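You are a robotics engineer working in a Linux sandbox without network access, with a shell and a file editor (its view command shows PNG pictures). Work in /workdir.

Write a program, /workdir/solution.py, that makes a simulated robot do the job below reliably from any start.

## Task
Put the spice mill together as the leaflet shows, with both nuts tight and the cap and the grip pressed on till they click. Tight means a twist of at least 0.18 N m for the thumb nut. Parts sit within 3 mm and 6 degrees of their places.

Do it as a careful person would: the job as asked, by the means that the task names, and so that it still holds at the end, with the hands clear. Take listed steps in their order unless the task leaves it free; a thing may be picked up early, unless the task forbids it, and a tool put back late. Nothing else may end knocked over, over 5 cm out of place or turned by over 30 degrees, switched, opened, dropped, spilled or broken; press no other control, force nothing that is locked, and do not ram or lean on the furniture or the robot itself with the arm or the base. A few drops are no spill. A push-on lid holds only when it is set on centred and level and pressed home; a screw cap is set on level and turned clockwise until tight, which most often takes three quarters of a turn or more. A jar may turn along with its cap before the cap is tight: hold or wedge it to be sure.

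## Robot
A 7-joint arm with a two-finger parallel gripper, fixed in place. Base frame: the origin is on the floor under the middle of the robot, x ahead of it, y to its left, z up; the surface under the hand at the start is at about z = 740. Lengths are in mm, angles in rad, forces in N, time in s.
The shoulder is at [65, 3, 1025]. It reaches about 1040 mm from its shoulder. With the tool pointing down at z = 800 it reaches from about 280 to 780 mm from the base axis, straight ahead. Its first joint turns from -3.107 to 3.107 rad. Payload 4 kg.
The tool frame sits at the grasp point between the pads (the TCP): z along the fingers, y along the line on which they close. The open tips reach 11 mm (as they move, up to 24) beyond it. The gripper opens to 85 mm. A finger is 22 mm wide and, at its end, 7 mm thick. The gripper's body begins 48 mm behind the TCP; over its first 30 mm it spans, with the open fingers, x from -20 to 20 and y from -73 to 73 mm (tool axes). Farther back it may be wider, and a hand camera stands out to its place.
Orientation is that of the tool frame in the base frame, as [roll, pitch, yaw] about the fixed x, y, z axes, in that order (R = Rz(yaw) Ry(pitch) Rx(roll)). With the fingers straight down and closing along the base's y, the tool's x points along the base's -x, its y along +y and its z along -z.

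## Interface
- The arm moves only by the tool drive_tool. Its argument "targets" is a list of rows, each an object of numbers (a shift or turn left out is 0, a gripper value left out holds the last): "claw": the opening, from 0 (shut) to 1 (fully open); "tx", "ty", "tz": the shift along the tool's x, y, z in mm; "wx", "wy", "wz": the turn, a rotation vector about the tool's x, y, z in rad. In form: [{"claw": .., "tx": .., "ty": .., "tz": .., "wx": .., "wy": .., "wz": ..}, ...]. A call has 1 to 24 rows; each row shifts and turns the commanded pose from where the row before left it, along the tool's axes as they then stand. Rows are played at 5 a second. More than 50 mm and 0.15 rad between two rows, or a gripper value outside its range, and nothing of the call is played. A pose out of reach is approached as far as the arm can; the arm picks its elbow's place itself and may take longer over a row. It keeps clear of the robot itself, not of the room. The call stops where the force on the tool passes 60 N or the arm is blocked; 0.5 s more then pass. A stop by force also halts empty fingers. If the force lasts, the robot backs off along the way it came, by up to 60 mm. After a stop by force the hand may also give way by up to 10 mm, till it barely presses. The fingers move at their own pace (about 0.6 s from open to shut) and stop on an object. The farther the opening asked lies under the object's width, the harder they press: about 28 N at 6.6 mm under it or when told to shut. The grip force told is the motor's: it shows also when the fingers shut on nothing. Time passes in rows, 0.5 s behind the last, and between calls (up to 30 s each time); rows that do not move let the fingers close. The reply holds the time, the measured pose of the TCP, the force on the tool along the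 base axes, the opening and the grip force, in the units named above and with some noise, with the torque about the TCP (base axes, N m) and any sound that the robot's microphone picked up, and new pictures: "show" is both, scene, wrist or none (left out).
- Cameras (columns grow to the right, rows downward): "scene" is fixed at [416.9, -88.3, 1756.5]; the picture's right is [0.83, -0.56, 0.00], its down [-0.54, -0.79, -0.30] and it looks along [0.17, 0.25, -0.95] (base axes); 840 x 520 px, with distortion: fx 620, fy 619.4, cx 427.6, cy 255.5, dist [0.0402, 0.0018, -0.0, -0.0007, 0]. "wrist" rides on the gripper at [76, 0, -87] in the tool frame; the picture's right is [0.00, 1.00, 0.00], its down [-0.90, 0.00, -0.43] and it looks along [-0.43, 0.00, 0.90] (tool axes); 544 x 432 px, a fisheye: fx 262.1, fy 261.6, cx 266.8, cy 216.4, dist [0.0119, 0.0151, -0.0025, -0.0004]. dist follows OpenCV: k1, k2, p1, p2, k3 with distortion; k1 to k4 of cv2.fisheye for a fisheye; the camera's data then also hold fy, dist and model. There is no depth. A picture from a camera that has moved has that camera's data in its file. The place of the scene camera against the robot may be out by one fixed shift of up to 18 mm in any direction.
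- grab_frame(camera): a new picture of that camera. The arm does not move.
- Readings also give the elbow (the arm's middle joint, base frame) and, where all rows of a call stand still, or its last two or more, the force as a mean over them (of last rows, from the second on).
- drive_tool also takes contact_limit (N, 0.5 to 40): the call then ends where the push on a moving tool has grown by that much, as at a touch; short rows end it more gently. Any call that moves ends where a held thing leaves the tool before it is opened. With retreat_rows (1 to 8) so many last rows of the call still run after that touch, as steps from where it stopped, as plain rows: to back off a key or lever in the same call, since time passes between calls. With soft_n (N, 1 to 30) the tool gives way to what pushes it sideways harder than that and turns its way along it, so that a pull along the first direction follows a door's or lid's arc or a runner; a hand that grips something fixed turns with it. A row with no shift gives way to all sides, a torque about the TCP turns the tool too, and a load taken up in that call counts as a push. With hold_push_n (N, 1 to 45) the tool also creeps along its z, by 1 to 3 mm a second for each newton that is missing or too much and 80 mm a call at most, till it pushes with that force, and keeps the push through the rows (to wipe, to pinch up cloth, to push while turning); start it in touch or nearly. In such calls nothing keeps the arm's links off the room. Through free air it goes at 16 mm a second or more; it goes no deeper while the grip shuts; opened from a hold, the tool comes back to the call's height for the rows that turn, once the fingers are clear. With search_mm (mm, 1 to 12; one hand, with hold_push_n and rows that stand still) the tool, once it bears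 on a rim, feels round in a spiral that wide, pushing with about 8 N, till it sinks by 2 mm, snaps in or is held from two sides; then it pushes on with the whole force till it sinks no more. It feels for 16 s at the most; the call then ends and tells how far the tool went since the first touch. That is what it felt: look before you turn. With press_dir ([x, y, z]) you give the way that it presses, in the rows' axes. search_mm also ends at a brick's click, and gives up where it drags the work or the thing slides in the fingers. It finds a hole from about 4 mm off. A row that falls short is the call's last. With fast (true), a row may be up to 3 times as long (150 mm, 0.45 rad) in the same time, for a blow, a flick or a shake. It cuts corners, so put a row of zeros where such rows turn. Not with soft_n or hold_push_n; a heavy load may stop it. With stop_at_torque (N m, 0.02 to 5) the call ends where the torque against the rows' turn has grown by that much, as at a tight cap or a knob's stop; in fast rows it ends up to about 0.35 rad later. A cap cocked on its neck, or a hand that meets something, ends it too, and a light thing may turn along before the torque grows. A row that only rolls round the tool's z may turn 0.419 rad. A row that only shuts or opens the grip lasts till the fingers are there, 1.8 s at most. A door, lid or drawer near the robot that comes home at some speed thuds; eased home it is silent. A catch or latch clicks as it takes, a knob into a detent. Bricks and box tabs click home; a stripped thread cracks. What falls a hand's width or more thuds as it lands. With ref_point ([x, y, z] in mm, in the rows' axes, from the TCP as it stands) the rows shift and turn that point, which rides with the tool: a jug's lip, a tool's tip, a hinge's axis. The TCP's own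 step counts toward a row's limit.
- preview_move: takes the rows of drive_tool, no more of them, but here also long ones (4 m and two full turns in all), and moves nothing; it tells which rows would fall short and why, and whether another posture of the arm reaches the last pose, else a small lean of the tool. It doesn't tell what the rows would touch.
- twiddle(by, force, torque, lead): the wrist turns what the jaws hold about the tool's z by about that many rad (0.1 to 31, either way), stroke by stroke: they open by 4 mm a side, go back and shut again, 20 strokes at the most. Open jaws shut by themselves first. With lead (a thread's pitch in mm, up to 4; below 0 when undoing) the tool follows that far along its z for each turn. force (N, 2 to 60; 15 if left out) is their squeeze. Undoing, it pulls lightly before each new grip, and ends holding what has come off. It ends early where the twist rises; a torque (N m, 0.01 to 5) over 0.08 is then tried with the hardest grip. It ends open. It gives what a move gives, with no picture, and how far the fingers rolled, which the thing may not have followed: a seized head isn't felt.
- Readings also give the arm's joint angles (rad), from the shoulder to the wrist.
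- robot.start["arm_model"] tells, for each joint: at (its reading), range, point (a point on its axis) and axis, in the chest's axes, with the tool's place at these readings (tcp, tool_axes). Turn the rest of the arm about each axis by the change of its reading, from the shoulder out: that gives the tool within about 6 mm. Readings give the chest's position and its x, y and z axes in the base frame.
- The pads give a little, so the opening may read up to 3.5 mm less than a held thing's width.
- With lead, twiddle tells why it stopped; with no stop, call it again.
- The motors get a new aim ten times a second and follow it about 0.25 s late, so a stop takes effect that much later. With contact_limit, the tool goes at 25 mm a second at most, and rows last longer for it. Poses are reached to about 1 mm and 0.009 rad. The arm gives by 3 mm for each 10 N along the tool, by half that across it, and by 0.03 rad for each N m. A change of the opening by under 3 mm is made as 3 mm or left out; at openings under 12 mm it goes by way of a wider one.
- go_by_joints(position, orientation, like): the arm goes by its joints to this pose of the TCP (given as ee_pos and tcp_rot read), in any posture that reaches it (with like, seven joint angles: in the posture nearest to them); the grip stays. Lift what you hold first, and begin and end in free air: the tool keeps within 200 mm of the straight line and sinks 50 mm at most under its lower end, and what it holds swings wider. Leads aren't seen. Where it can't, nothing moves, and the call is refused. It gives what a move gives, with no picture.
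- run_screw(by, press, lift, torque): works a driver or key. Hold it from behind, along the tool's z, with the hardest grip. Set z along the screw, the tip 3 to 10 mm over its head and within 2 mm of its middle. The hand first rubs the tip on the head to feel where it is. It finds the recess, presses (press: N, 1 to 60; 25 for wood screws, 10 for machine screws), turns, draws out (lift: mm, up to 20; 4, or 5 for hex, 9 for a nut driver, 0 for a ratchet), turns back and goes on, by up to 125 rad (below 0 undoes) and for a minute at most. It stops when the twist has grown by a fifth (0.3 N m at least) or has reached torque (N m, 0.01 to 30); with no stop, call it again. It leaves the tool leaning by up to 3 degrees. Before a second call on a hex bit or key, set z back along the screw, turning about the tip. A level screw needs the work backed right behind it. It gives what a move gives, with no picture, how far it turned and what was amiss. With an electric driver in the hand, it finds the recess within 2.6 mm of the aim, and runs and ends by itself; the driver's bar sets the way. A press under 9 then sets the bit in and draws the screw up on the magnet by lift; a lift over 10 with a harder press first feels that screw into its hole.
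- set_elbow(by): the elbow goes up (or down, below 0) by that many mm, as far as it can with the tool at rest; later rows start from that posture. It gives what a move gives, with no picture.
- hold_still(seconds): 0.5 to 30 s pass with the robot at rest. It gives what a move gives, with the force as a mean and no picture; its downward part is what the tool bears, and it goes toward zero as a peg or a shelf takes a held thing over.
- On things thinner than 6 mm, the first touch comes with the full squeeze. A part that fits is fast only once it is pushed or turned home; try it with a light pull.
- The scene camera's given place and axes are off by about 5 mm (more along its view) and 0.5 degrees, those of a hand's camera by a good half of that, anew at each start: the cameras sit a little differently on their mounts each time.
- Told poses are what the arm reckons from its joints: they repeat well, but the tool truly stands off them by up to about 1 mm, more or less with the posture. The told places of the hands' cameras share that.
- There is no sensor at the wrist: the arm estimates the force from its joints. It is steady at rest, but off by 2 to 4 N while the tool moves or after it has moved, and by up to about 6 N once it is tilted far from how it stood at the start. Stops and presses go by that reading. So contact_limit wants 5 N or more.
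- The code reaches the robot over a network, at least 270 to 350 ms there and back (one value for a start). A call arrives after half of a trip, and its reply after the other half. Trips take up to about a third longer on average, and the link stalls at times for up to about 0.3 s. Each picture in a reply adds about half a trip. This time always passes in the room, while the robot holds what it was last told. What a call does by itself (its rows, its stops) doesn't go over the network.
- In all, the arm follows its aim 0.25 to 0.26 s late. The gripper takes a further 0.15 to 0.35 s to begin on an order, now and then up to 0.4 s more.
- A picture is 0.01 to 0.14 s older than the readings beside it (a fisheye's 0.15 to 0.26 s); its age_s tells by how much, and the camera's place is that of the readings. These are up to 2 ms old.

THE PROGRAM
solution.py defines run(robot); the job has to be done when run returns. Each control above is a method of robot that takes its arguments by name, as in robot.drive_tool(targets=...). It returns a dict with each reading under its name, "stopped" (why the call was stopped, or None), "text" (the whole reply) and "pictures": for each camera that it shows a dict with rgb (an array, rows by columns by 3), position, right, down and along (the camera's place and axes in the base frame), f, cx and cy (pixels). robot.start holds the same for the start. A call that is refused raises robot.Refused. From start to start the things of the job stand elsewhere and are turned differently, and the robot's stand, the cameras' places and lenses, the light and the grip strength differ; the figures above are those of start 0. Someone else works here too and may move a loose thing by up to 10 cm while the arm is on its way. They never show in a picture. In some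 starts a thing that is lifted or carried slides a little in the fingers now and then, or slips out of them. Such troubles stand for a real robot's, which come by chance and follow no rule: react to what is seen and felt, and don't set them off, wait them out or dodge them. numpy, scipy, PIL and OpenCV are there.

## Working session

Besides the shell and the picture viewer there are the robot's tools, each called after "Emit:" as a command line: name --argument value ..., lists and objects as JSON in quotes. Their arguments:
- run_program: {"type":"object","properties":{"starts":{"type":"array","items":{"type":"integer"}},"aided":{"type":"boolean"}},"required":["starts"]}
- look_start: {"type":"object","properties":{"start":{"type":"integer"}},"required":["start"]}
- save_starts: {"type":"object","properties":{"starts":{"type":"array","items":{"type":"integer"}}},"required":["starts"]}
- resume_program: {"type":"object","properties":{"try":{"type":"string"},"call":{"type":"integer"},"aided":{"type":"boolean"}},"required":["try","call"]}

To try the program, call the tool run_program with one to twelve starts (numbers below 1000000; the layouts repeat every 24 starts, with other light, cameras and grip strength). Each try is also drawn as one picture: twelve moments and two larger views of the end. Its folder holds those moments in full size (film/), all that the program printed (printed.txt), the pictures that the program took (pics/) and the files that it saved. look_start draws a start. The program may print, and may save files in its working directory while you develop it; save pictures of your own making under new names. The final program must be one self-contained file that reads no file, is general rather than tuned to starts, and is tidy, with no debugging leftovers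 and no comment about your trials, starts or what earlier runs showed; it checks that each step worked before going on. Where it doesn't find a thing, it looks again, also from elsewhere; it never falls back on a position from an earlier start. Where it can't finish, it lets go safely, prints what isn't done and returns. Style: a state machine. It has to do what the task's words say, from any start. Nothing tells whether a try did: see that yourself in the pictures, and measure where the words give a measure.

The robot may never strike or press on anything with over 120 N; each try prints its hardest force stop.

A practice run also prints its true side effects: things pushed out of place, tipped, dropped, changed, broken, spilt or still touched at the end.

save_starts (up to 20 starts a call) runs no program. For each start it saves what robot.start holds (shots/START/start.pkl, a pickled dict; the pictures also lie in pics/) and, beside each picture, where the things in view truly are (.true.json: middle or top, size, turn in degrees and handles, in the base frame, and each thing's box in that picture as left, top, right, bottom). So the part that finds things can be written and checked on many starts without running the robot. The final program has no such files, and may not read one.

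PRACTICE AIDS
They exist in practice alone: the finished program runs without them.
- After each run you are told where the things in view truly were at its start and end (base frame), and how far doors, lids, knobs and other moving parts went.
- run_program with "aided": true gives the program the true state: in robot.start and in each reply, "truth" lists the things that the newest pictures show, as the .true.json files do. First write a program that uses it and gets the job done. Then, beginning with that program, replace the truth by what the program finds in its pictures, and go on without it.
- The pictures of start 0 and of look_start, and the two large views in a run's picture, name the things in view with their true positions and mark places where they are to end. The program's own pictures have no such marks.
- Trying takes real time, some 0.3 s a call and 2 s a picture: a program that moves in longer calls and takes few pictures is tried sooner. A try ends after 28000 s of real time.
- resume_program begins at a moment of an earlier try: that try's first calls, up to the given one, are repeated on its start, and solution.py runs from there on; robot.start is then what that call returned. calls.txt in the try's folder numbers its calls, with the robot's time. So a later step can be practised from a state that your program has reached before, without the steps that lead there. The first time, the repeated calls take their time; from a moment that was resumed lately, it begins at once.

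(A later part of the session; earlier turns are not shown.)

```bash
cd /workdir/dev && sed -n 265,440p job.py
```

```text
            raise Setback('it is not where it was seen')
        for view in self.views:
            view.place = view.told @ arm.mount

        def refit(thing, floor):
            thing = resting(thing.kind, thing.pose.R, thing.middle, floor)
            view = min(self.views, key=lambda v: np.linalg.norm(v.place.p - thing.middle))
            better = spot(view, [thing], 8, keep=1)[0]
            return better if better.match > 0.25 else thing

        bench.trays = {kind: refit(t, TABLE) for kind, t in bench.trays.items()}
        bench.loose = [found] + [refit(t, bench.floor_at(t.middle)) for t in others]
        trace('bench', [(t.kind, t.middle, round(t.match, 2)) for t in [*bench.trays.values(), *bench.loose]])
        self.calibrated = True
        return State.LOCATE

    def workplaces(self, body):
        """Free places for the body within easy reach, its front towards the robot; the best first."""
        arm, bench = self.arm, self.bench
        footprint = Boxes([(-95, -55, 0), (-60, -135, 0)], [(95, 55, 200), (60, -55, 200)])
        rims = np.vstack([t.pose(t.shape.edge_points) for t in bench.trays.values()])
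        parts = np.vstack([t.points for t in bench.things(but=body)])
        places = []
        for x, y, askew in itertools.product(range(-280, -60, 15), range(-120, 121, 15), (0, -0.3, 0.3)):
            p = bench.frame((x, y, 0))
            radius = np.linalg.norm((p - arm.shoulder)[:2])
            places.append((abs(radius - 500) + 0.3 * abs(y) + 150 * abs(askew),
                           upright(p, arm.azimuth(p) - math.pi / 2 + askew)))
        free = (pose for _, pose in sorted(places, key=lambda place: place[0])
                if footprint.gap(pose.inv()(rims)) > 15 and footprint.gap(pose.inv()(parts), 40) > 35)
        return list(itertools.islice(free, 1))

    def staging_spots(self, part):
        """A few free spots near a part where it can be put down and taken up again."""
        bench = self.bench
        points = bench.points(but=part)[:, :2]
        spots = []
        for p in sorted(bench.grid(part.middle, 450, 25), key=lambda p: np.linalg.norm(p - part.middle)):
            x, y, _ = bench.frame.inv()(p)
            if (420 < np.linalg.norm((p - self.arm.shoulder)[:2]) < 620 and x > -310 and abs(y) < 400
                    and all(np.linalg.norm(p - q) > 90 for q in spots)
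                    and np.linalg.norm(points - p[:2], axis=1).min() > part.shape.radius + 35):
                spots.append(p)
        return spots[:4]

    def choose_plan(self, part):
        """Plan to take a part straight to its seat, else to stand it up nearer, else to lay it down more handily."""
        arm, bench, kind = self.arm, self.bench, part.kind
        if kind == 'body':
            return plan_move(arm, bench, part, self.workplaces(part), 0.6, HOLDS[kind]), True
        for yaw in (self.square, self.square - math.copysign(math.pi / 2, self.square)) if kind == 'arm' else (0,):
            seats = alike(kind, self.body @ upright(self.step.seat, yaw))
            holds = HOLDS[kind][:1] if kind == 'arm' else HOLDS[kind]
            plan = plan_move(arm, bench, part, seats, STEEPEST.get(kind, 0.6) + 0.02, holds)
            if plan:
                return plan, False
        spots = self.staging_spots(part)
        standing, lying = [], []
        for p in spots:
            standing.append([resting(kind, turn(UP * a), p, p[2]).pose for a in np.arange(24) * math.pi / 12 + part.pose.yaw])
            R = part.pose.R if part.pose.tilt < 2.4 else turn([0, math.pi / 2, 0])
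            turns = [turn(UP * (arm.azimuth(p) + a - heading(R[:, 2]))) @ R for a in (-2.0, 2.0)]
            lying.append([pose for R in turns for pose in alike(kind, resting(kind, R, p, p[2]).pose)])
        for goals in standing * (kind != 'spindle') + lying * (part.pose.tilt > 0.6):
            plan = plan_move(arm, bench, part, goals, 0.75, HOLDS[kind])
            if plan:
                return plan, True
        return None, False

    def locate(self):
        """Find the step's part exactly, from just above where the fingers will take it."""
        bench = self.bench
        part = next((t for t in bench.loose if t.kind == self.step.kind), None)
        if part is None:
            return State.SURVEY
        if part.kind == 'arm':
            self.read_square()
        if self.setbacks[self.step]:
            return State.EXAMINE
        self.last_seen = part.middle
        for _ in range(3):
            self.plan, self.staging = self.choose_plan(part)
            view = self.look_from(backed_off(self.plan.grasp.tool, 55), 85)
            bench.forget(part)
            found = spot(view, [part] + headings(view, part, 0.3), 12, bench.things())[0]
            if 0.6 < found.pose.tilt < 2.5:
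                found = fit([view], found, (20, 20, 0.8, 0.1, 0.1, 0.5), bench.things())
            elif part.kind == 'spindle':
                found.pose = upright(found.pose.p, bench.trays['teal tray'].pose.yaw)
            trace('close', found.middle, found.middle - part.middle, math.degrees(found.pose.yaw), math.degrees(found.pose.tilt), found.match)
            if found.match < 0.45:
                raise Setback('it is not clearly where it was')
            bench.loose.insert(0, found)
            if np.linalg.norm(found.middle - part.middle) < 6:
                self.part = found
                return State.PICK
            part = found
        raise Setback('it does not stay in one place')

    def examine(self):
        """Look from three sides at a part that has fallen or been moved, and may lie askew on something."""
        bench = self.bench
        part = next(t for t in bench.loose if t.kind == self.step.kind)
        out, near = level(self.arm.azimuth(part.middle)), 150 + 0.5 * part.shape.radius
        views = [self.vantage(part.middle, (near, near + 30, near + 70), [a * out for a in leans], roll)
                 for roll, leans in ((-1.5, (0, 0.25, 0.5, 0.8)), (0, (0, 0.2, 0.7, 0.9)), (1.5, (0, 0.25, 0.5, 0.8)))]
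        views = [view for view in views if view] or [self.overview(part.middle)]
        bench.forget(part)
        guesses = [[part] + bench.sightings(view, part.kind, rests(part.kind), part.middle, 45) for view in views]
        found = fit_askew(views, guesses, bench.things())
        trace('examined', len(views), found.middle, found.middle - part.middle, math.degrees(found.pose.yaw), math.degrees(found.pose.tilt), found.match)
        if found.match * ramp(np.mean([paint_match(view, found, bench.things()) for view in views]), 0, 0.5) < SURE:
            bench.false_leads.append(part.middle)
            raise Setback('it is not where it seemed to be')
        self.part, self.last_seen = found, found.middle
        bench.loose.insert(0, found)
        return State.PICK

    def pick(self):
        arm, bench, part = self.arm, self.bench, self.part
        self.picks[self.step] += 1
        if self.picks[self.step] > MOST_PICKS:
            return State.GIVE_UP
        self.plan, self.staging = self.choose_plan(part)
        grasp, opening, _ = self.plan
        trace('grasp', grasp.tool.p, arm.lean_and_roll(grasp.tool), opening, self.staging, arm.lean_and_roll(self.plan.goal @ grasp.held.inv()))
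        self.travel(backed_off(grasp.tool, 45), opening=opening, still=1)
        if not arm.approach(grasp.tool, grasp.tool.R[:, 2], (8, 0)):
            raise Setback('something is in the way of the fingers')
        error = grasp.tool.R.T @ (grasp.tool.p - arm.pose.p) * (1, 0, 1)
        bench.forget(part)
        arm.grip(0)
        trace('closed', error, arm.reading['opening'], arm.reading['grip_force'], arm.reading['ft_force'])
        if not -5 < arm.reading['opening'] - grasp.hold.width < 2.5:
            raise Setback('the fingers did not close on it')
        self.held, bench.false_leads = grasp.held.shifted(error), []
        if self.depth_in_mill(part):
            if part.kind == 'nut':
                return State.SCREW
            self.withdraw()
        else:
            self.origin = part.pose
            arm.go(arm.drawn_in(arm.aim.shifted(UP * self.lift)), step=10, still=7 * (part.kind == 'body'))
        if self.staging:
            return State.SET_DOWN
        self.place = self.body.inv() @ self.plan.goal
        return State.AIM

    def see_load(self, view):
        """Measure how the part sits in the fingers; a part that has slid has gone downwards or tipped."""
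        self.insist_on_load()
        expected, y = self.load(view.tool), view.tool.R[:, 1]
        pinch = view.tool((0, 0, tip_reach(self.arm.opening) - self.plan.grasp.hold.depth))
        down = unit(y * y[2] - UP)
        axes = np.array([np.cross(y, down), y, down]).T

        def trial(sunk, tipped, aside=0.0):
            return expected.at(expected.pose.turned(y * tipped, pinch).shifted(axes @ (aside, 0, sunk)))

        def merit(seed, slack):
            found = fit([view], seed, slack, axes=axes, pivot=pinch)
            sideways, _, sunk = ((found.pose @ expected.pose.inv())(pinch) - pinch) @ axes
            return found.match - min(0.03 * sideways ** 2, 0.12) - 0.03 * (abs(sunk) > 0.6), found

        seeds = [trial(sunk, 0) for sunk in (0, 1.5, 3, 5, 7.5)] + [trial(0, 0, aside) for aside in (-1.6, 1.6)]
        trials = [merit(seed, (1.0, 0.6, 0.12, 0.008, 0.012, 0.008)) for seed in seeds]
        if max(score for score, _ in trials) < 0.45:
            seeds = [trial(sunk, tipped) for sunk in (0, 3, 6, 9, 13) for tipped in np.arange(-7, 8) * 0.08]
            seeds = sorted(seeds, key=lambda t: -slide(view, t, 2)[0])[:6]
            trials += [(score - 0.05, t) for score, t in (merit(t, (2, 0.6, 1, 0.02, 0.08, 0.02)) for t in seeds)]
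        found = max(trials, key=lambda t: t[0])[1]
        trace('load', view.tool.R.T @ (found.middle - expected.middle), view.tool.R.T @ turn_of(found.pose.R @ expected.pose.R.T), found.match, [s for s, _ in trials[:7]])
        if found.match < 0.25:
            raise Setback('it cannot be made out in the fingers')
        self.held = view.tool.inv() @ found.pose
```

```bash
cd /workdir/dev && cat sight.py
```

```text
# ---------------------------------------------------------------- pictures

BORDER = 100


def sample(image, uv):
    flat = uv.reshape(-1, 2).astype(np.float32)
    padded = np.resize(flat, (-(-len(flat) // 1024), 1024, 2))
    values = cv2.remap(image, padded, None, cv2.INTER_LINEAR, borderMode=cv2.BORDER_REPLICATE)
    return values.reshape(-1, *image.shape[2:])[:len(flat)].reshape(*uv.shape[:-1], *image.shape[2:])


def ramp(x, zero, one):
    return np.clip((x - zero) / (one - zero), 0, 1)


def paint_maps(rgb):
    """For each paint, how much each pixel looks like it; the grey table sets white."""
    pixels = rgb[::3, ::3].reshape(-1, 3)
    grey = pixels[(np.ptp(pixels, axis=1) < 0.25 * pixels.mean(1)) & (pixels.mean(1) > 90) & (pixels.max(1) < 250)]
    white = np.median(grey, 0) if len(grey) > 200 else np.full(3, 190.0)
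    even = rgb * (white.mean() / white).astype(np.float32) + 8
    red, blue = np.log(even[..., 0] / even[..., 1]), np.log(even[..., 2] / even[..., 1])
    light = (even.max(2) - 8) / max(float(white.mean()), 150.0)
    plain = ramp(abs(red), 0.3, 0.15) * ramp(abs(blue), 0.25, 0.12)
    return {
        'black': ramp(abs(red), 0.35, 0.2) * ramp(abs(blue - 0.05), 0.35, 0.2) * ramp(light, 0.7, 0.45),
        'white': plain * ramp(light, 0.4, 0.7),
        'steel': np.maximum(plain * ramp(light, 0.1, 0.3), 0.4),
        'blue': ramp(red, -0.05, -0.18) * ramp(blue, 0.1, 0.2),
        'teal': ramp(red, -0.12, -0.28) * ramp(abs(blue), 0.22, 0.12),
        'brass': ramp(blue, -0.3, -0.6) * ramp(red, 0.75, 0.5),
        'brown': ramp(red, 0.22, 0.38) * ramp(red, 1.3, 0.9) * ramp(blue, 0.1, -0.1) * ramp(blue, -0.95, -0.7),
        'red': ramp(red, 0.45, 0.8) * ramp(blue, -0.35, -0.2),
        'wood': np.maximum(ramp(red, 0.45, 0.3) * ramp(blue, -0.1, -0.2) * ramp(blue, -0.85, -0.6),
                           0.7 * ramp(light, 0.55, 0.4) * ramp(blue, -0.3, -0.5)) * ramp(red, -0.03, 0.05),
    }


def edge_maps(rgb):
    """For eight directions, how clear an edge facing that way runs within a pixel of each pixel."""
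    gx, gy = (cv2.Sobel(rgb, cv2.CV_32F, *d, scale=1 / 8) for d in ((1, 0), (0, 1)))
    xx, yy, xy = (gx * gx).sum(2), (gy * gy).sum(2), (gx * gy).sum(2)
    facing = 0.5 * np.arctan2(2 * xy, xx - yy)
    slope = np.sqrt(xx + yy)
    rows, columns = np.indices(slope.shape, np.float32)
    beside = [cv2.remap(slope, columns + k * np.cos(facing), rows + k * np.sin(facing), cv2.INTER_LINEAR)
              for k in (-1, 1)]
    clear = ramp(slope / (rgb.mean(2) + 40), 0.025, 0.11) * (slope >= np.maximum(*beside))
    maps = [(clear * np.cos(facing - k * math.pi / 8) ** 12).astype(np.float32) for k in range(8)]
    return np.stack([0.75 * cv2.dilate(m, np.ones((3, 3))) + 0.25 * m for m in maps])


class View:
    """A picture with its camera. `mount` corrects the camera's told place; `hand` is what the hand hides."""

    def __init__(self, picture, mount=None):
        self.told = Pose(picture['position'],
                         square_up(np.array([picture['right'], picture['down'], picture['along']], float).T))
        self.place = self.told @ (mount or Pose())
        self.focal = np.array([picture['f'], picture.get('fy', picture['f'])])
        self.centre = np.array([picture['cx'], picture['cy']])
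        self.dist = np.array(picture['dist'], float)
        self.fisheye = picture['model'] == 'fisheye'
        self.rgb = cv2.GaussianBlur(picture['rgb'].astype(np.float32), (0, 0), 0.6)
        self.tool, self.hand = None, None
        self.levels = {}

    def pixels(self, P):
        x, y, z = np.moveaxis(self.place.inv()(P), -1, 0)
        if self.fisheye:
            r = np.hypot(x, y) + 1e-9
            t = np.arctan2(r, z)
            k, t2 = self.dist, np.minimum(t * t, 2.0)
            gain = t * (1 + t2 * (k[0] + t2 * (k[1] + t2 * (k[2] + t2 * k[3])))) / r
            a, b = x * gain, y * gain
        else:
            k1, k2, p1, p2, k3 = self.dist
            x, y = x / z, y / z
            r2 = x * x + y * y
            gain = 1 + r2 * (k1 + r2 * (k2 + r2 * k3))
            a = x * gain + 2 * p1 * x * y + p2 * (r2 + 2 * x * x)
            b = y * gain + p1 * (r2 + 2 * y * y) + 2 * p2 * x * y
        return np.stack([a, b], -1) * self.focal + self.centre

    def shows(self, P, others=()):
        """Which points are in the picture and not behind the hand or the other things."""
        uv = self.pixels(P)
        seen = np.all((uv > 5) & (uv < np.array(self.rgb.shape[1::-1]) - 5), axis=1)
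        if self.fisheye:
            seen &= np.linalg.norm(uv - self.centre, axis=1) < 265
        hiders = [(t.shape, t.pose, 0.0) for t in others] + ([(self.hand, self.tool, -1.2)] if self.hand else [])
        for bulk, pose, margin in hiders:
            back = pose.inv()
            seen[seen] = ~bulk.hides(back(P[seen]), back(self.place.p), margin)
        return seen

    def across(self, P, T):
        """Pixels of edge points, and the edges' normals in the picture."""
        uv = self.pixels(P)
        along = unit(self.pixels(P + 0.1 * T) - uv)
        return uv, np.stack([-along[:, 1], along[:, 0]], 1)

    def find_edges(self, uv, normal, reach):
        """The offset along each normal to the best edge within reach, and how clear that edge is."""
        step = 0.5
        s = np.arange(-reach - 1, reach + 1.01, step)
        tangent = np.stack([normal[:, 1], -normal[:, 0]], 1)
        line = uv[:, None] + s[:, None] * normal[:, None]
        colour = sum(sample(self.rgb, line + k * tangent[:, None]) for k in (-1, 0, 1)) / 3
        slope = np.linalg.norm(colour[:, 2:] - colour[:, :-2], axis=2)
        s = s[1:-1]
        clear = slope / (colour[:, 1:-1].mean(2) + 40)
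        peak = (slope[:, 1:-1] >= slope[:, :-2]) & (slope[:, 1:-1] > slope[:, 2:])
        merit = peak * np.minimum(clear[:, 1:-1], 0.25) * np.exp(-0.5 * (s[1:-1] / (0.7 * reach)) ** 2)
        rows, best = np.arange(len(uv)), merit.argmax(1) + 1
        a, b, c = (slope[rows, best + k] for k in (-1, 0, 1))
        offset = s[best] + step * np.clip(0.5 * (a - c) / (a - 2 * b + c - 1e-9), -0.5, 0.5)
        return offset, ramp(clear[rows, best], 0.025, 0.125) * (merit.max(1) > 0)

    def paints(self):
        return paint_maps(self.rgb)

    def maps(self, shrink):
        """The eight edge maps and then the paint maps, of the picture made smaller by `shrink`."""
        if shrink not in self.levels:
            def small(image):
                return cv2.resize(image, None, fx=1 / shrink, fy=1 / shrink, interpolation=cv2.INTER_AREA)
            maps = np.concatenate([edge_maps(small(self.rgb)), [small(m) for m in self.paints.values()]])
            self.levels[shrink] = np.pad(maps.astype(np.float32), ((0, 0), (BORDER, BORDER), (BORDER, BORDER)))
        return self.levels[shrink]

    def scale(self, p):
        """Pixels to the millimetre at a point."""
        return self.focal[0] / np.linalg.norm(p - self.place.p)


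# ---------------------------------------------------------------- fitting shapes to pictures

def seen_edges(view, thing, others):
    P, T = thing.shape.edges(thing.pose.inv()(view.place.p))
    seen = view.shows(thing.pose(P), others)
    return P[seen], T[seen]


def share_shown(view, thing, others):
    """How much of a thing the hand, the other things and the picture's frame leave in view."""
    faces = thing.shape.template(thing.pose.inv()(view.place.p))[2]
    return view.shows(thing.pose(faces), others).mean() if len(faces) else 0.0


def misfit(view, pose, P, T, reach):
    """For edge points: their places, pixels moved per millimetre, offsets to the picture's edges, weights."""
    W = pose(P)
    uv, normal = view.across(W, T @ pose.R.T)
    offset, clear = view.find_edges(uv, normal, reach)
    gain = np.stack([np.einsum('ij,ij->i', view.pixels(W + 0.01 * e) - uv, normal) / 0.01 for e in np.eye(3)], 1)
    return W, gain, offset, 0.6 * clear / (1 + (offset / (0.3 * reach)) ** 2) ** 2


def paint_match(view, thing, others):
    """How well a picture shows a thing's paints where its faces should be, from 0 to 1."""
    F, paints = thing.shape.faces(thing.pose.inv()(view.place.p))
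    seen = view.shows(thing.pose(F), others)
    if not seen.any():
        return 0.0
    uv, paints = view.pixels(thing.pose(F[seen])), paints[seen]
    likeness = [sample(view.paints[p], uv[paints == p]) for p in set(paints)]
    worst = min([a.mean() for a in likeness if len(a) >= 4], default=1.0)
    return float(ramp(np.concatenate(likeness).mean(), 0.1, 0.65) * ramp(worst, -0.2, 0.25))


def rate(view, thing, others=()):
    """How well a picture bears out a thing's pose, from 0 to 1, mainly by its edges."""
    P, T = seen_edges(view, thing, others)
    if len(P) < 20:
        return 0.0
    uv, normal = view.across(thing.pose(P), T @ thing.pose.R.T)
    offset, clear = view.find_edges(uv, normal, 2)
    edges = np.mean(np.sqrt(clear) * np.exp(-0.5 * (offset / 0.7) ** 2))
    return float(edges * (0.7 + 0.3 * paint_match(view, thing, others)))


def fit(views, thing, slack, others=(), reaches=(5, 3, 2, 2), axes=np.eye(3), pivot=None, prior=None):
    """Slide a thing onto the pictures' edges.

    `slack` tells how far it may stray from `prior`: three shifts and three turns about `pivot`, along `axes`.
    """
    prior = prior or thing.pose
    anchor = thing.shape.middle if pivot is None else prior.inv()(pivot)
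    basis = np.kron(np.eye(2), axes)
    stiffness = basis @ np.diag(1 / np.square(slack)) @ basis.T
    pose, edges = thing.pose, None
    for k, reach in enumerate(reaches):
        if k % 2 == 0:
            edges = [seen_edges(view, thing.at(pose), others) for view in views]
        for _ in range(2):
            H = stiffness.copy()
            g = -stiffness @ np.r_[pose(anchor) - prior(anchor), turn_of(pose.R @ prior.R.T)]
            for view, (P, T) in zip(views, edges):
                if len(P):
                    W, gain, offset, weight = misfit(view, pose, P, T, reach)
                    J = np.c_[gain, np.cross(W - pose(anchor), gain)]
                    H += J.T @ (J * weight[:, None])
                    g += J.T @ (weight * offset)
            x = np.linalg.solve(H, g)
            pose = pose.turned(x[3:], pose(anchor)).shifted(x[:3])
    found = thing.at(pose)
    found.match = float(np.mean([rate(view, found, others) for view in views]))
    return found


def fit_mount(views, thing, others):
    """Fit the wrist camera's true place on its mount together with a thing that the views show from all sides."""
    stiffness = 1 / np.square([3, 3, 5, 0.008, 0.008, 0.008, 20, 20, 0.01, 0.0001, 0.0001, 0.5])
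    mount, pose, guesses = Pose(), thing.pose, []
    for view in views:
        view.place = view.told
        seeds = [slide(view, thing.at(pose.shifted(view.told.R[:, 2] * d)), 9)[1] for d in (-9, -4.5, 0, 4.5, 9)]
        fits = [fit([view], seed, (3, 3, 3, 0.005, 0.005, 0.03), others) for seed in seeds]
        guesses.append(max(fits, key=lambda t: t.match))
    for number, reach in enumerate((4, 4, 3, 3, 2, 2)):
        H = np.diag(stiffness)
        g = -stiffness * np.r_[mount.p, turn_of(mount.R), pose.p - thing.pose.p, turn_of(pose.R @ thing.pose.R.T)]
        for view, guess in zip(views, guesses):
            P, T = seen_edges(view, thing.at(pose), others)
            W, gain, offset, weight = misfit(view, pose, P, T, reach)
            if number == 0:
                offset, weight = np.sum(gain * (guess.pose(P) - W), axis=1), np.full(len(P), guess.match ** 4)
            own = gain @ view.place.R
            J = np.c_[-own, -np.cross(view.place.inv()(W), own), gain, np.cross(W - pose.p, gain)]
            H += J.T @ (J * weight[:, None]) / 4
            g += J.T @ (weight * offset) / 4
        x = np.linalg.solve(H, g)
        mount, pose = mount @ Pose(x[:3], turn(x[3:6])), pose.turned(x[9:]).shifted(x[6:9])
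        for view in views:
            view.place = view.told @ mount
    return mount, Thing(thing.kind, pose, np.mean([rate(view, thing.at(pose), others) for view in views]))


def facing_front(views, body):
    """The body, turned round if its brass label shows on the other side or is missing on this one."""
    def evidence(pose):
        P, total = pose([(x, -29.5, z) for x in range(-28, 29, 4) for z in (58, 61)]), 0.0
        for view in views:
            seen = view.shows(P) & (unit(P - view.place.p) @ pose.R[:, 1] > 0.2)
            if seen.any():
                total += np.sum(sample(view.paints['brass'], view.pixels(P[seen])) - 0.4)
        return total

    return Thing('body', max(body.pose, body.pose.turned(UP * math.pi), key=evidence), body.match)


def shrink_for(view, thing):
    return next((s for s in (1, 1.5, 2, 3, 4) if thing.shape.radius * view.scale(thing.middle) / s < 30), 6)


def slide(view, thing, span):
    """Shift a thing by up to `span` over the table to where it suits the picture best: (score, thing)."""
    shrink = shrink_for(view, thing)
    P, T, F, paints = thing.shape.template(thing.pose.inv()(view.place.p))
    uv, normal = view.across(thing.pose(P), T @ thing.pose.R.T)
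    layers = np.r_[np.round(np.arctan2(normal[:, 1], normal[:, 0]) * 8 / math.pi).astype(int) % 8,
                   [8 + list(view.paints).index(p) for p in paints]].astype(int)
    weights = np.r_[np.full(len(P), 0.6 / len(P)), np.full(len(F), 0.4 / max(len(F), 1))]
    uv = np.round((np.vstack([uv, view.pixels(thing.pose(F))]) + 0.5) / shrink - 0.5).astype(int)
    gain = (view.pixels(thing.middle + np.eye(3)[:2]) - view.pixels(thing.middle)).T / shrink
    n = min(int(span * np.abs(gain).max()) + 1, BORDER // 2 - 1)
    windows = np.lib.stride_tricks.sliding_window_view(view.maps(shrink), (2 * n + 1, 2 * n + 1), axis=(1, 2))
    columns, rows = (np.clip(uv[:, k] + BORDER - n, 0, windows.shape[2 - k] - 1) for k in (0, 1))
    score = np.tensordot(weights.astype(np.float32), windows[layers, rows, columns], 1)
    row, column = np.unravel_index(score.argmax(), score.shape)
    shift = np.r_[np.linalg.solve(gain, [column - n, row - n]), 0]
    return float(score.max()), thing.at(thing.pose.shifted(shift))


def headings(view, thing, around=math.pi):
    """The thing turned about the vertical in steps that its template can tell apart."""
    flat = abs(thing.pose.R[2, 2]) > 0.99
    repeats = REPEATS.get(thing.kind, 0) if flat else 1
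    if repeats == 0:
        return [thing]
    step = 3.0 * shrink_for(view, thing) / (thing.shape.radius * view.scale(thing.middle))
    limit = min(around, math.pi / repeats)
    return [thing.at(thing.pose.turned(UP * a, thing.middle)) for a in spread(-limit, limit, min(step, 0.25))]


RESTING = (20, 20, 0.3, 0.001, 0.001, 0.5)


def spot(view, seeds, span, others=(), keep=3):
    """The best fits, best first, of things that rest within `span` of the seeds."""
    scored = sorted((slide(view, seed, span) for seed in seeds), key=lambda s: -s[0])
    chosen = []
    for _, thing in scored:
        if len(chosen) < keep and not any(np.linalg.norm(thing.middle - t.middle) < 0.4 * thing.shape.radius
                                          and np.linalg.norm(turn_of(thing.pose.R @ t.pose.R.T)) < 0.2 for t in chosen):
            chosen.append(thing)
    fits = [fit([view], t, RESTING, others, (2 * shrink_for(view, t) + 1, 3, 2, 2)) for t in chosen]
    best = max(fits, key=lambda t: t.match, default=None)
    if best and 0.25 < best.match < 0.75:
        nudge = 1.8 * shrink_for(view, best) / view.scale(best.middle)
        nudged = [best.at(best.pose.shifted(nudge * level(best.pose.yaw + k * math.pi / 2))) for k in range(4)]
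        fits += [fit([view], t, RESTING, others, (4, 2, 2)) for t in nudged]
    return sorted(fits, key=lambda t: -t.match)


def likeliest(views, fits, others):
    """Of fits that rest in different ways, the one that accounts for the most edges; upright is favoured."""
    def evidence(thing):
        length = sum(len(seen_edges(view, thing, others)[0]) for view in views)
        return (thing.match - 0.25) * length ** 0.75 * (1.25 if thing.pose.tilt < 0.1 else 1.0)

    return max(fits, key=evidence, default=None)


def fit_askew(views, sightings, others):
    """The best fit of a thing that may lie raised or tilted on something, from guesses that each view gave."""
    def refit(thing, pose):
        return fit(views, thing.at(pose), (5, 5, 5, 0.15, 0.15, 0.15), others, (6, 4, 3, 2))

    seeds = []
    for view, guesses in zip(views, sightings):
        for guess, up in itertools.product(guesses, (0, 3, 6, 9, 13, 18)):
            ray = view.place.p - guess.middle
            seeds.append(guess.at(guess.pose.shifted(ray * up / ray[2])))
    seeds.sort(key=lambda t: -sum(slide(view, t, 2.5)[0] for view in views))
    fits = [refit(seed, seed.pose) for seed in seeds[:14]]
    for _ in range(2 * bool(fits)):
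        best = likeliest(views, fits, others)
        tilt = min(7 / best.shape.radius, 0.4)
        fits += [refit(best, best.pose.turned(level(k * math.pi / 3) * tilt, best.middle)) for k in range(6)]
    return likeliest(views, fits, others)


def square_heading(view, centre):
    """How a small level square, seen from straight above, is turned; up to a quarter turn."""
    x, y = np.meshgrid(*[np.arange(-7, 7.1, 0.25)] * 2)
    patch = sample(view.rgb.mean(2), view.pixels(centre + np.stack([x, y, 0 * x], -1)))
    gy, gx = np.gradient(patch)
    weight = np.hypot(gx, gy) * ramp(np.hypot(x, y), 6.0, 4.8)
    return np.angle(np.sum(weight * np.exp(4j * np.arctan2(gy, gx)))) / 4
```

```bash
cd /workdir/dev && cat parts.py devtail.py mk.py lib.py ed.py tr.sh exp1.py show.py
```

```text
# ---------------------------------------------------------------- the things

STUD = 68.0
CRANK = 75.0
TRAY_FLOOR = 4.6


def both_ends(make):
    return [make(-STUD), make(STUD)]


def tray(paint):
    return Shape([slab(238.5, 268.5, 0, 12, paint), slab(230, 260, TRAY_FLOOR, 12)], gap=5)


SHAPES = {
    'body': Shape([slab(189.4, 109.2, 1.5, 13.5, 'black'), slab(163.8, 57.9, 13.5, 69.7, 'brown'),
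                   slab(60.3, 40, 49.7, 69.7), Box((-52.25, 52.25), (-29, 23), (13.5, 49.7)),
                   Box((-34, 34), (-29.5, -28.9), (53.5, 65.5), 'brass'),
                   *both_ends(lambda x: rod(2.9, 69.7, 103.3, 'steel', x)), *both_ends(lambda x: rod(5, 0, 1.5, 'black', x)),
                   slab(60.3, 13.8, 53, 58.3, 'steel'), rod(9, 58.3, 67.6, 'steel'), rod(5.1, 58.3, 67.6)], gap=2.5),
    'drawer': Shape([slab(101.6, 50.3, 0, 34, 'wood'), slab(92.3, 41, 4, 34),
                     Lathe([(3, 0), (3, 8.9), (8.75, 8.9), (8.75, 18.4)], 'brass', (0, -25.15, 19.8), (0, -1, 0))]),
    'deck': Shape([slab(164.2, 58.2, 0, 11.9, 'wood'), rod(20.9, 0, 11.9),
                   *both_ends(lambda x: rod(8.8, 11.9, 21.7, 'brass', x)),
                   *both_ends(lambda x: rod(3.55, 0, 21.7, None, x))]),
    'ring': Shape([Lathe([(20, 0), (20, 10), (27, 10), (27, 20)], 'white'), rod(16.1, 0, 20)], gap=1.5),
    'spindle': Shape([rod(4.5, 0, 13.7, 'steel'), Lathe([(12.6, 13.7), (12.6, 21.7), (6.9, 36.2)], 'white'),
                      rod(4.9, 36.2, 100, 'steel'), slab(7.2, 7.2, 100, 109, 'steel'),
                      Lathe([(2.85, 109), (2.85, 117), (1.6, 120)], 'steel')], gap=1.5),
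    'hopper': Shape([slab(161.7, 24.1, 0, 3.7, 'brass'),
                     Lathe([(26.9, 0), (26.9, 3.7), (20.7, 3.7), (28.95, 26.6), (28.95, 44)], 'brass'),
                     Lathe([(17.7, 0), (26.2, 26.6), (26.2, 44)]), *both_ends(lambda x: rod(3.65, 0, 3.7, None, x)),
                     slab(53, 4.8, 35, 40.5, 'brass'), rod(8.6, 32, 40.5, 'brass'), rod(5.5, 32, 40.5)], gap=1.5),
    'nut': Shape([Lathe([(8, 0), (8, 4.5), (12.65, 4.5), (12.65, 14.5)], 'steel'), rod(3.2, 0, 14.5)], gap=1.2),
    'cover': Shape([Lathe([(29, 0), (29, 7.9), (27, 10)], 'brown'), rod(5.45, 0, 10)], gap=1.5),
    'collar': Shape([rod(11.9, 0, 9.7, 'red'), rod(5.6, 0, 9.7)], gap=1.2),
    'arm': Shape([slab(21.8, 21.8, 0, 9.7, 'black'), Box((10.9, CRANK), (-5.75, 5.75), (0, 8.9), 'black'),
                  rod(9.95, 0, 9.7, 'black', CRANK), slab(8.2, 8.2, 0, 9.7),
                  Lathe([(2.9, 9.7), (2.9, 19), (1.75, 22)], 'steel', (CRANK, 0, 0))], gap=1.5),
    'cap': Shape([Lathe([(8.95, 0), (8.95, 12.9), (5, 17)], 'brass'), rod(3.2, 0, 12)], gap=1.0),
    'grip': Shape([Lathe([(10, 0), (10, 12), (14, 18.5), (14, 28.7), (9, 33.7)], 'wood'), rod(3.2, 0, 13)], gap=1.2),
    'teal tray': tray('teal'),
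    'blue tray': tray('blue'),
}

# How often a thing repeats in one turn about its upright axis; 0 for a round one.
REPEATS = {'body': 1, 'drawer': 1, 'arm': 1, 'deck': 2, 'hopper': 2, 'spindle': 4, 'teal tray': 2, 'blue tray': 2}

# The ways in which a thing can rest on a flat top, as turns in degrees about its x and y.
RESTS = {
    'drawer': [(0, 0), (-90, 0), (180, 0)],
    'deck': [(0, 0), (180, 0)],
    'ring': [(0, 0), (180, 0), (0, 90)],
    'spindle': [(0, 0), (0, 95)],
    'hopper': [(0, 0), (180, 0)],
    'nut': [(0, 0), (180, 0), (0, 90)],
    'cover': [(0, 0), (180, 0), (0, 90)],
    'collar': [(0, 0), (0, 90)],
    'arm': [(0, 0), (90, 0), (-90, 0), (180, 9)],
    'cap': [(0, 0), (0, 90), (180, 0)],
    'grip': [(0, 78), (0, 90), (0, 0), (180, 0)],
}


def rests(kind):
    return [turn([0, math.radians(b), 0]) @ turn([math.radians(a), 0, 0]) for a, b in RESTS.get(kind, [(0, 0)])]


class Thing:
    """A shape at a pose, with how well the last picture bore that pose out."""

    def __init__(self, kind, pose, match=0.0):
        self.kind, self.shape, self.pose, self.match = kind, SHAPES[kind], pose, match

    def at(self, pose):
        return Thing(self.kind, pose)

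    @property
    def middle(self):
        return self.pose(self.shape.middle)

    def points(self):
        return self.pose(np.vstack([self.shape.edge_points, self.shape.skin_points[::3]]))

    def holds(self, P):
        return self.shape.inside(self.pose.inv()(P))

    def overlaps(self, other):
        return other.holds(self.pose(self.shape.skin_points - 1.5 * self.shape.skin_normals)).mean() > 0.04


def resting(kind, R, middle, floor):
    """A thing turned by R, its middle over the given spot and its lowest point on the floor."""
    shape = SHAPES[kind]
    p = np.asarray(middle, float)[:2] - (R @ shape.middle)[:2]
    return Thing(kind, Pose([*p, floor - (shape.edge_points @ R[2]).min()], R))


# ---------------------------------------------------------------- the hand's bulk

def tip_reach(opening):
    """How far the fingertips stand beyond the TCP."""
    return math.sqrt(57 ** 2 - (opening / 2 - 5.5) ** 2) - 32.6


@functools.lru_cache(None)
def hand_shape(opening):
    half, tip = opening / 2, tip_reach(opening)
    swung = 0.8 * (1 - opening / 85)
    knuckle = np.array([30.6 + 31.7 * math.cos(swung - 0.12), -83.5 + 31.7 * math.sin(swung - 0.12)])
    halves = [(11, half, half + 7.3, tip - 38, tip), (8, half + 7, half + 14, tip - 38, tip - 6),
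              (14, half, half + 17, tip - 52, tip - 38), (14, half + 10, half + 31, tip - 57, tip - 45),
              (20, 0, 38, -80, -48), (40, 0, 44, -145, -78), (47, 0, 47, -350, -145)]
    for width, a, b in ((19.5, np.array([13.2, -77.5]), np.array([half + 8.3, tip - 52])),
                        (13.5, knuckle, np.array([half + 25.7, tip - 51]))):
        for y, z in np.linspace(a, b, 6):
            halves.append((width, y - 6.5, y + 6.5, z - 6, z + 6))
    lo = [(-w, y, z0) for w, y0, y1, z0, _ in halves for y in (y0, -y1)]
    hi = [(w, y, z1) for w, y0, y1, _, z1 in halves for y in (y1, -y0)]
    return Boxes(lo + [(40, -26, -130), (40, -50, -215)], hi + [(106, 26, -67), (100, 50, -140)])


import pickle, base64, time as _time, copyreg
np.set_printoptions(precision=2, suppress=True, linewidth=200)
_LOG = []; _N = [0]; _JOB = [None]
def _fmt(a):
    if isinstance(a, (float, np.floating)): return '%.2f' % a
    if isinstance(a, (list, tuple)): return '(' + ', '.join(_fmt(x) for x in a) + ')'
    if isinstance(a, str): return ' | '.join(l for l in a.split('\n') if not l.startswith(('chest', 'elbow', 'joints allow', 'tcp_rot', 'time_s', 'joint an')))
    return str(a)
def _enc(o):
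    if isinstance(o, Thing): return ('T', o.kind, o.pose.p, o.pose.R, o.match)
    if isinstance(o, Pose): return ('P', o.p, o.R)
    if isinstance(o, State): return ('S', o.name)
    if isinstance(o, Step): return ('St', STEPS.index(o))
    if isinstance(o, (Plan, Grasp, Hold)): return ('N', type(o).__name__, [_enc(x) for x in o])
    if isinstance(o, list): return ('L', [_enc(x) for x in o if not isinstance(x, View)])
    if isinstance(o, collections.Counter): return ('C', [(_enc(k), v) for k, v in o.items()])
    if isinstance(o, dict): return ('D', {k: _enc(v) for k, v in o.items()})
    return ('V', o)
def _dec(e):
    t = e[0]
    if t == 'T': return Thing(e[1], Pose(e[2], e[3]), e[4])
    if t == 'P': return Pose(e[1], e[2])
    if t == 'S': return State[e[1]]
    if t == 'St': return STEPS[e[1]]
    if t == 'N': return globals()[e[1]](*[_dec(x) for x in e[2]])
    if t == 'L': return [_dec(x) for x in e[1]]
    if t == 'C': return collections.Counter({_dec(k): v for k, v in e[1]})
    if t == 'D': return {k: _dec(v) for k, v in e[1].items()}
    return e[1]
_STATES = {}
def trace(*a):
    if isinstance(a[0], Job):
        j = _JOB[0] = a[0]
        _STATES[_N[0], j.state.name] = _enc(dict(job={k: v for k, v in vars(j).items() if k not in ('robot', 'arm', 'bench')}, bench=vars(j.bench),
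                                   arm={k: v for k, v in vars(j.arm).items() if k not in ('robot', 'reading')}))
        a = ('== %s %s t=%.0f cpu=%.0f' % (j.state.name, j.step.name, j.arm.reading['time_s'], _time.process_time()),)
    with open('trace.txt', 'a') as f: f.write('[%d] ' % _N[0] + ' '.join(_fmt(x) for x in a) + '\n')
class _Spy:
    def __init__(s, r): s.r = r; s.start = r.start; s.Refused = r.Refused; s.shots = {}; s.truth = {}
    def __getattr__(s, name):
        def f(**k):
            if AIDED and name == 'drive_tool' and 0: k.setdefault('show', 'wrist')
            _N[0] += 1
            if _N[0] > MAX_CALLS: raise RuntimeError('too many calls')
            r = getattr(s.r, name)(**k)
            if 'wrist' in r.get('pictures', {}): s.shots[_N[0]] = (r['ee_pos'], r['tcp_rot'], r['opening'], r['pictures']['wrist']['position'])
            if 'truth' in r and r.get('pictures'): s.truth[_N[0]] = r['truth']
            if r.get('stopped') and 'as much as was asked' not in r['stopped']: trace('stopped:', name, r['stopped'])
            if 'heard' in r['text']: trace('heard:', repr(r.get('heard')))
            with open('calls.log', 'a') as g: g.write('[%d] %s %s %s -> %s\n' % (_N[0], name, {a: b for a, b in k.items() if a != 'targets'}, len(k.get('targets', ())), r['text'].replace('\n', ' | ')))
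            return r
        return f
AIDED = False
MAX_CALLS = 460
def run(robot):
    spy = _Spy(robot)
    try:
        if RESUME:
            n, e = pickle.loads(base64.b64decode(RESUME)); st = _dec(e); _N[0] = n
            spy.start = dict(robot.start); spy.start['arm_model'] = {'point': [[60, 0, 0], [60, 0, 0]]}
            job = Job(spy); vars(job).update(st['job']); vars(job.bench).update(st['bench']); vars(job.arm).update(st['arm'])
        else:
            job = Job(spy)
        job.run()
    finally:
        pickle.dump((_STATES, spy.shots, spy.truth), open('states.pkl', 'wb'))
import sys,pickle,base64,glob,re
src=''.join(open(f).read() for f in ('geo0.py','parts.py','sight.py','arm.py','bench.py','job.py'))
if sys.argv[1:2]==['final']:
    src=''.join(l for l in src.splitlines(True) if not l.lstrip().startswith('trace('))
else:
    res=''
    if len(sys.argv)>2 and sys.argv[1]!='exp':
        S=pickle.load(open(glob.glob('../runs/%s*/states.pkl'%sys.argv[1])[0],'rb'))[0]
        keys=[k for k in S if k[0]==int(sys.argv[2]) and (len(sys.argv)<4 or k[1]==sys.argv[3])]; print(keys)
        res=base64.b64encode(pickle.dumps((keys[0][0],S[keys[0]]))).decode()
    src+='\nRESUME=%r\n'%res+open('devtail.py').read()
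if sys.argv[1:2]==['exp']: src+=open(sys.argv[2]).read()
open('../solution.py','w').write(src)
import pickle, json, glob, time, os
_d=os.path.dirname(os.path.abspath(__file__))
for _f in ('geo0.py','parts.py','sight.py','arm.py','bench.py','job.py'):
    if os.path.exists(_d+'/'+_f): exec(compile(open(_d+'/'+_f).read(),_f,'exec'))
np.set_printoptions(precision=2,suppress=True,linewidth=170)
NAMES={'spice mill body':'body','spice catcher':'drawer','mill deck':'deck','grinding ring':'ring','grinding spindle':'spindle','brass hopper':'hopper','hopper cover':'cover','red collar':'collar','crank arm':'arm','thumb nut':'nut','spindle cap':'cap','crank grip':'grip','blue mill tray':'blue tray','teal mill tray':'teal tray'}
def loadpics(run,cam='wrist'):
    out={}
    for f in sorted(glob.glob(_d+'/../runs/%s*/pics/*_%s.png'%(run,cam))):
        d=json.load(open(f[:-3]+'json')); d['rgb']=cv2.imread(f)[:,:,::-1]; out[int(f.split('/')[-1].split('_')[0])]=d
    return out
from mont import montage
CAM=Pose(LENS,square_up(np.array([[0,1,0],[-0.902,0,-0.4315],[-0.4315,0,0.902]]).T))
def wview(pic,mount=None,opening=85):
    v=View(pic,mount); v.tool=v.told@CAM.inv(); v.hand=hand_shape(opening); return v
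def truth(i):
    return [t for t in json.load(open(_d+'/../shots/%d/pics/000_scene.true.json'%(i%24)))['things'] if t['name'] in NAMES]
def overlay(v,things,scale=3,crop=True,others=(),pad=12):
    im=cv2.resize(v.rgb[:,:,::-1].clip(0,255).astype(np.uint8),None,fx=scale,fy=scale,interpolation=cv2.INTER_CUBIC); U=[]
    for t in things:
        P,T=seen_edges(v,t,[o for o in list(things)+list(others) if o is not t]); uv=v.pixels(t.pose(P)); U.append(uv)
        for u in uv: cv2.circle(im,tuple(np.round((u+0.5)*scale-0.5).astype(int)),1,(0,255,0),-1)
    U=np.vstack(U) if U else []
    if crop and len(U):
        lo=(np.maximum(U.min(0)-pad,0)*scale).astype(int); hi=((U.max(0)+pad)*scale).astype(int); im=im[lo[1]:hi[1],lo[0]:hi[0]]
    return im[::-1,::-1].copy()
exec(open(_d+'/devtail.py').read().split('_STATES = {}')[0].replace('np.set_printoptions','(lambda **k:0)'))
class Run:
    def __init__(s,name):
        s.dir=glob.glob(_d+'/../runs/%s'%name)[0]; s.states,s.shots,s.truth=pickle.load(open(s.dir+'/states.pkl','rb'))
        s.files={}
        for f in sorted(glob.glob(s.dir+'/pics/*_wrist.json')):
            if f.endswith('true.json'): continue
            d=json.load(open(f))
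            for n,sh in s.shots.items():
                if np.allclose(sh[3],d['position'],atol=0.06) and n not in s.files: s.files[n]=f; break
    def state(s,n):
        k=[k for k in s.states if k[0]<=n][-1]; return _dec(s.states[k])
    def view(s,n,mount=None):
        d=json.load(open(s.files[n])); d['rgb']=cv2.imread(s.files[n][:-4]+'png')[:,:,::-1]
        v=View(d,mount or s.state(n+3)['arm']['mount']); p,r,o,_=s.shots[n]
        v.tool=Pose(p,Rotation.from_euler('xyz',r).as_matrix()); v.hand=hand_shape(int(np.clip(round(o),0,85))); return v
    def true(s,n):
        return [t for t in s.truth[n] if t['name'] in NAMES]
def sub(f,a,b,n=1):
    s=open(f).read(); assert s.count(a)>=1,(f,a[:60]); assert n==0 or s.count(a)==n,(f,a[:60],s.count(a)); open(f,'w').write(s.replace(a,b))
def between(f,a,b,new):
    s=open(f).read(); i=s.index(a); j=s.index(b,i); open(f,'w').write(s[:i]+new+s[j:])
#!/bin/bash
# tr.sh run [from-pattern] : compact trace
f=$(ls -d ../runs/$1* | head -1)/trace.txt
sed -n "/${2:-LOCATE body}/,\$p" $f | grep -v -E "${X:-== (PICK|AIM|INSERT|FASTEN|CHECK|SET_DOWN)}" | sed -E 's/stopped in row [0-9]+: the force on the tool changed by as much as was asked.*/TOUCH/; s/. stopped in row 3: it sank and bears again, or is held from two sides; the commanded pose is now the measured one/SANK/; s/the tool went since the first touch://; s/  +/ /g; s/\[ /[/g' | cut -c1-${W:-260}

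STEPS[1:] = [STEPS[6]]
def _screw(self):
    arm = self.arm
    base = self.seat.shifted(UP * 6) @ self.held.inv()
    def pull():
        z = arm.pose.p[2]
        arm.call('drive_tool', targets=[STILL] * 2, hold_push_n=6, press_dir=[0, 0, -1])
        return arm.pose.p[2] - z
    def above(t):
        arm.go(t.shifted(UP * 14), step=10, still=2); arm.aim = arm.pose
    for dx, dy, angle in ((0, 0, 0), (0, 0, 0.7), (0, 0, 1.8), (0.8, 0, 1.8), (-0.8, 0, 1.8), (0, 0.8, 1.8), (0, -0.8, 1.8), (1.6, 0, 1.8), (-1.6, 0, 1.8), (0, 1.6, 1.8), (0, -1.6, 1.8), (2.4, 0, 1.8), (0, 2.4, 1.8)):
        t = base.shifted(self.body.R @ (dx, dy, 0))
        above(t)
        arm.approach(t, -UP, (8, 4))
        short = arm.feel(t.shifted(-UP * 3.5), 7, 1.0, 5.5) - 3.5
        at = self.body.inv()(self.load().pose.p)
        pivot = self.held.p.tolist()
        if angle:
            arm.call('drive_tool', targets=[{'wz': angle / 6}] * 6, hold_push_n=6, ref_point=pivot)
        turned = self.body.inv()(self.load().pose.p)
        rise = pull()
        trace('EXP', dx, dy, angle, at, turned, 'rise', rise, arm.reading['ft_force'], arm.reading['opening'], arm.reading['stopped'])
        if rise < 3:
            arm.call('drive_tool', targets=[{'wz': -(angle + 0.8) / 8}] * 8, ref_point=pivot)
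            rise = pull()
            trace('EXP undone', rise, arm.reading['stopped'])
            if rise < 3:
                arm.call('twiddle', by=-8, force=15, lead=-1.0); trace('EXP twiddled', arm.reading['stopped'], arm.reading['opening'])
        if not self.holding(): break
    return State.DONE
Job.screw = _screw
"""show.py run n [n...] : overlay of the believed state on the pictures of these calls"""
from lib import *
import sys
r=Run(sys.argv[1]+'*'); ims=[]
scale=float(os.environ.get('S',1.5))
for n in map(int,sys.argv[2:]):
    v=r.view(n); st=r.state(n); j=st['job']; T=list(st['bench']['mill'])+[t for t in st['bench']['loose']]
    if j['held'] is not None and r.shots[n][2]<80: T.append(Thing(STEPS[len(st['bench']['mill'])].kind,v.tool@j['held']))
    im=overlay(v,[] if os.environ.get('RAW') else T,scale,False); cv2.putText(im,str(n),(5,25),0,0.8,(255,255,255),2); ims.append(im)
montage(ims,int(os.environ.get('C',2)),'m1.png')
```

```bash
cd /workdir/dev && sed -n 440,465p job.py; grep -h "press " ../runs/015*/trace.txt | head -5; grep -h "heard" ../runs/015*/trace.txt | head -5; ls ../runs | tail -15; grep -m2 "mean force" ../runs/016*/calls.log | cut -c1-700 | head -3; nproc
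```

```text
    def read_square(self):
        """Look straight down on the spindle to see how its square is turned."""
        R = self.arm.posed(self.body.p, np.zeros(3), 0.0).R
        view = self.look_from(Pose(self.body((0, 0, 235)) - R @ LENS, R), 85)
        collar = fit([view], self.bench.mill[-1], (2, 2, 0.1, 0.001, 0.001, 0.001), reaches=(10, 6, 3, 2))
        self.square = wrap(square_heading(view, collar.pose((0, 0, 17))) - self.body.yaw, math.pi / 2)
        trace('square', math.degrees(self.square), collar.match)

    def see_mill(self, view, *hiders):
        """Measure where the body stands and move the parts on it along; if it has been moved, find it again."""
        bench = self.bench

        def shifted(old, new):
            return [t.at(new.pose @ old.pose.inv() @ t.pose) for t in bench.mill]

        def refit(mill):
            return fit([view], mill[0], (3, 3, 0.2, 0.001, 0.001, 0.03), mill[1:] + list(hiders))

        found = refit(bench.mill)
        trace('mill', found.pose.p, found.pose.p - self.body.p, math.degrees(found.pose.yaw - self.body.yaw), found.match)
        if found.match < 0.45:
            top = bench.mill[2 if len(bench.mill) > 2 else 0]
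            seeds = [t for x, y in itertools.product(range(-100, 101, 50), repeat=2)
                     for t in headings(view, top.at(top.pose.shifted((x, y, 0))), 0.8)]
            found = max([found] + [refit(shifted(top, t)) for t in spot(view, seeds, 30, hiders)], key=lambda t: t.match)
[198] press 20 [0.04 1.17 0.21] (-2.67, -3.08, 17.53) Counter({'one': 20, 'snap': 1})
[215] press 20 [0.42 1.11 0.87] (-5.04, 0.23, 17.48) Counter({'one': 20, 'snap': 1})
[199] press 20 [1.68 0.27 0.81] (-5.40, -1.46, 17.70) Counter({'one': 21, 'snap': 1})
[206] press 20 [0.68 0.51 1.08] (-1.90, 1.63, 17.16) Counter({'one': 21, 'snap': 1})
[196] press 20 [1.45 1.58 0.35] (-6.15, -1.22, 17.65) Counter({'one': 19, 'snap': 1})
[198] heard: 'snap'
[230] heard: 'snap'
[215] heard: 'snap'
[247] heard: 'snap'
[199] heard: 'snap'
014_start3
014_start5
014_start7
014_start9
015_start1
015_start2
015_start4
015_start5
015_start6
015_start7
015_start8
015_start9
016_start0
016_start5
016_start7
../runs/016_start0/calls.log:[2] drive_tool {'show': 'wrist'} 12 -> time_s: 11.9 | ee_pos: [580.4, 283.0, 914.0] | tcp_rot: [-3.138, -0.442, 0.496] | ft_force: [0.0, 0.5, 1.4] | mean force: [0.08, 0.62, 0.64] | moment: [-0.11, 0.22, 0.06] | opening: 85.3 | grip_force: 0.0 | joint angles: [0.445, 0.534, -0.073, 1.703, 0.079, 0.466, -0.065] | elbow: [255.0, 86.9, 1387.0] | joints allow a turn about the tool's z of: [4.014, -4.014] | chest position: [-0.0, -0.1, 1024.7] | chest axes: [[1.0, 0.0, 0.0], [0.0, 1.0, 0.0], [0.0, 0.0, 1.0]]
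../runs/016_start0/calls.log:[3] drive_tool {'show': 'wrist'} 9 -> time_s: 14.7 | ee_pos: [563.2, 64.9, 913.8] | tcp_rot: [-3.138, -0.44, 0.129] | ft_force: [2.5, 1.2, -0.7] | mean force: [2.54, 1.05, -0.38] | moment: [-0.26, 0.43, -0.12] | opening: 85.3 | grip_force: 0.0 | joint angles: [0.105, 0.375, -0.019, 1.984, 0.0, 0.342, 0.007] | elbow: [212.9, 11.2, 1416.0] | joints allow a turn about the tool's z of: [4.189, -4.189] | chest position: [-0.0, -0.1, 1024.7] | chest axes: [[1.0, 0.0, 0.0], [0.0, 1.0, 0.0], [0.0, 0.0, 1.0]]
../runs/016_start5/calls.log:[2] drive_tool {'show': 'wrist'} 11 -> time_s: 12.0 | ee_pos: [555.6, 128.2, 912.6] | tcp_rot: [-3.14, -0.44, 0.255] | ft_force: [-0.2, 0.5, 0.3] | mean force: [-0.31, 0.02, 0.13] | moment: [-0.03, -0.06, 0.04] | opening: 85.1 | grip_force: 0.1 | joint angles: [0.157, 0.389, -0.12, 1.969, 0.136, 0.347, -0.122] | elbow: [218.2, 18.9, 1414.0] | joints allow a turn about the tool's z of: [4.189, -4.189] | chest position: [0.1, -0.1, 1024.8] | chest axes: [[1.0, 0.0, 0.0], [0.0, 1.0, 0.0], [0.0, 0.0, 1.0]]
2
```

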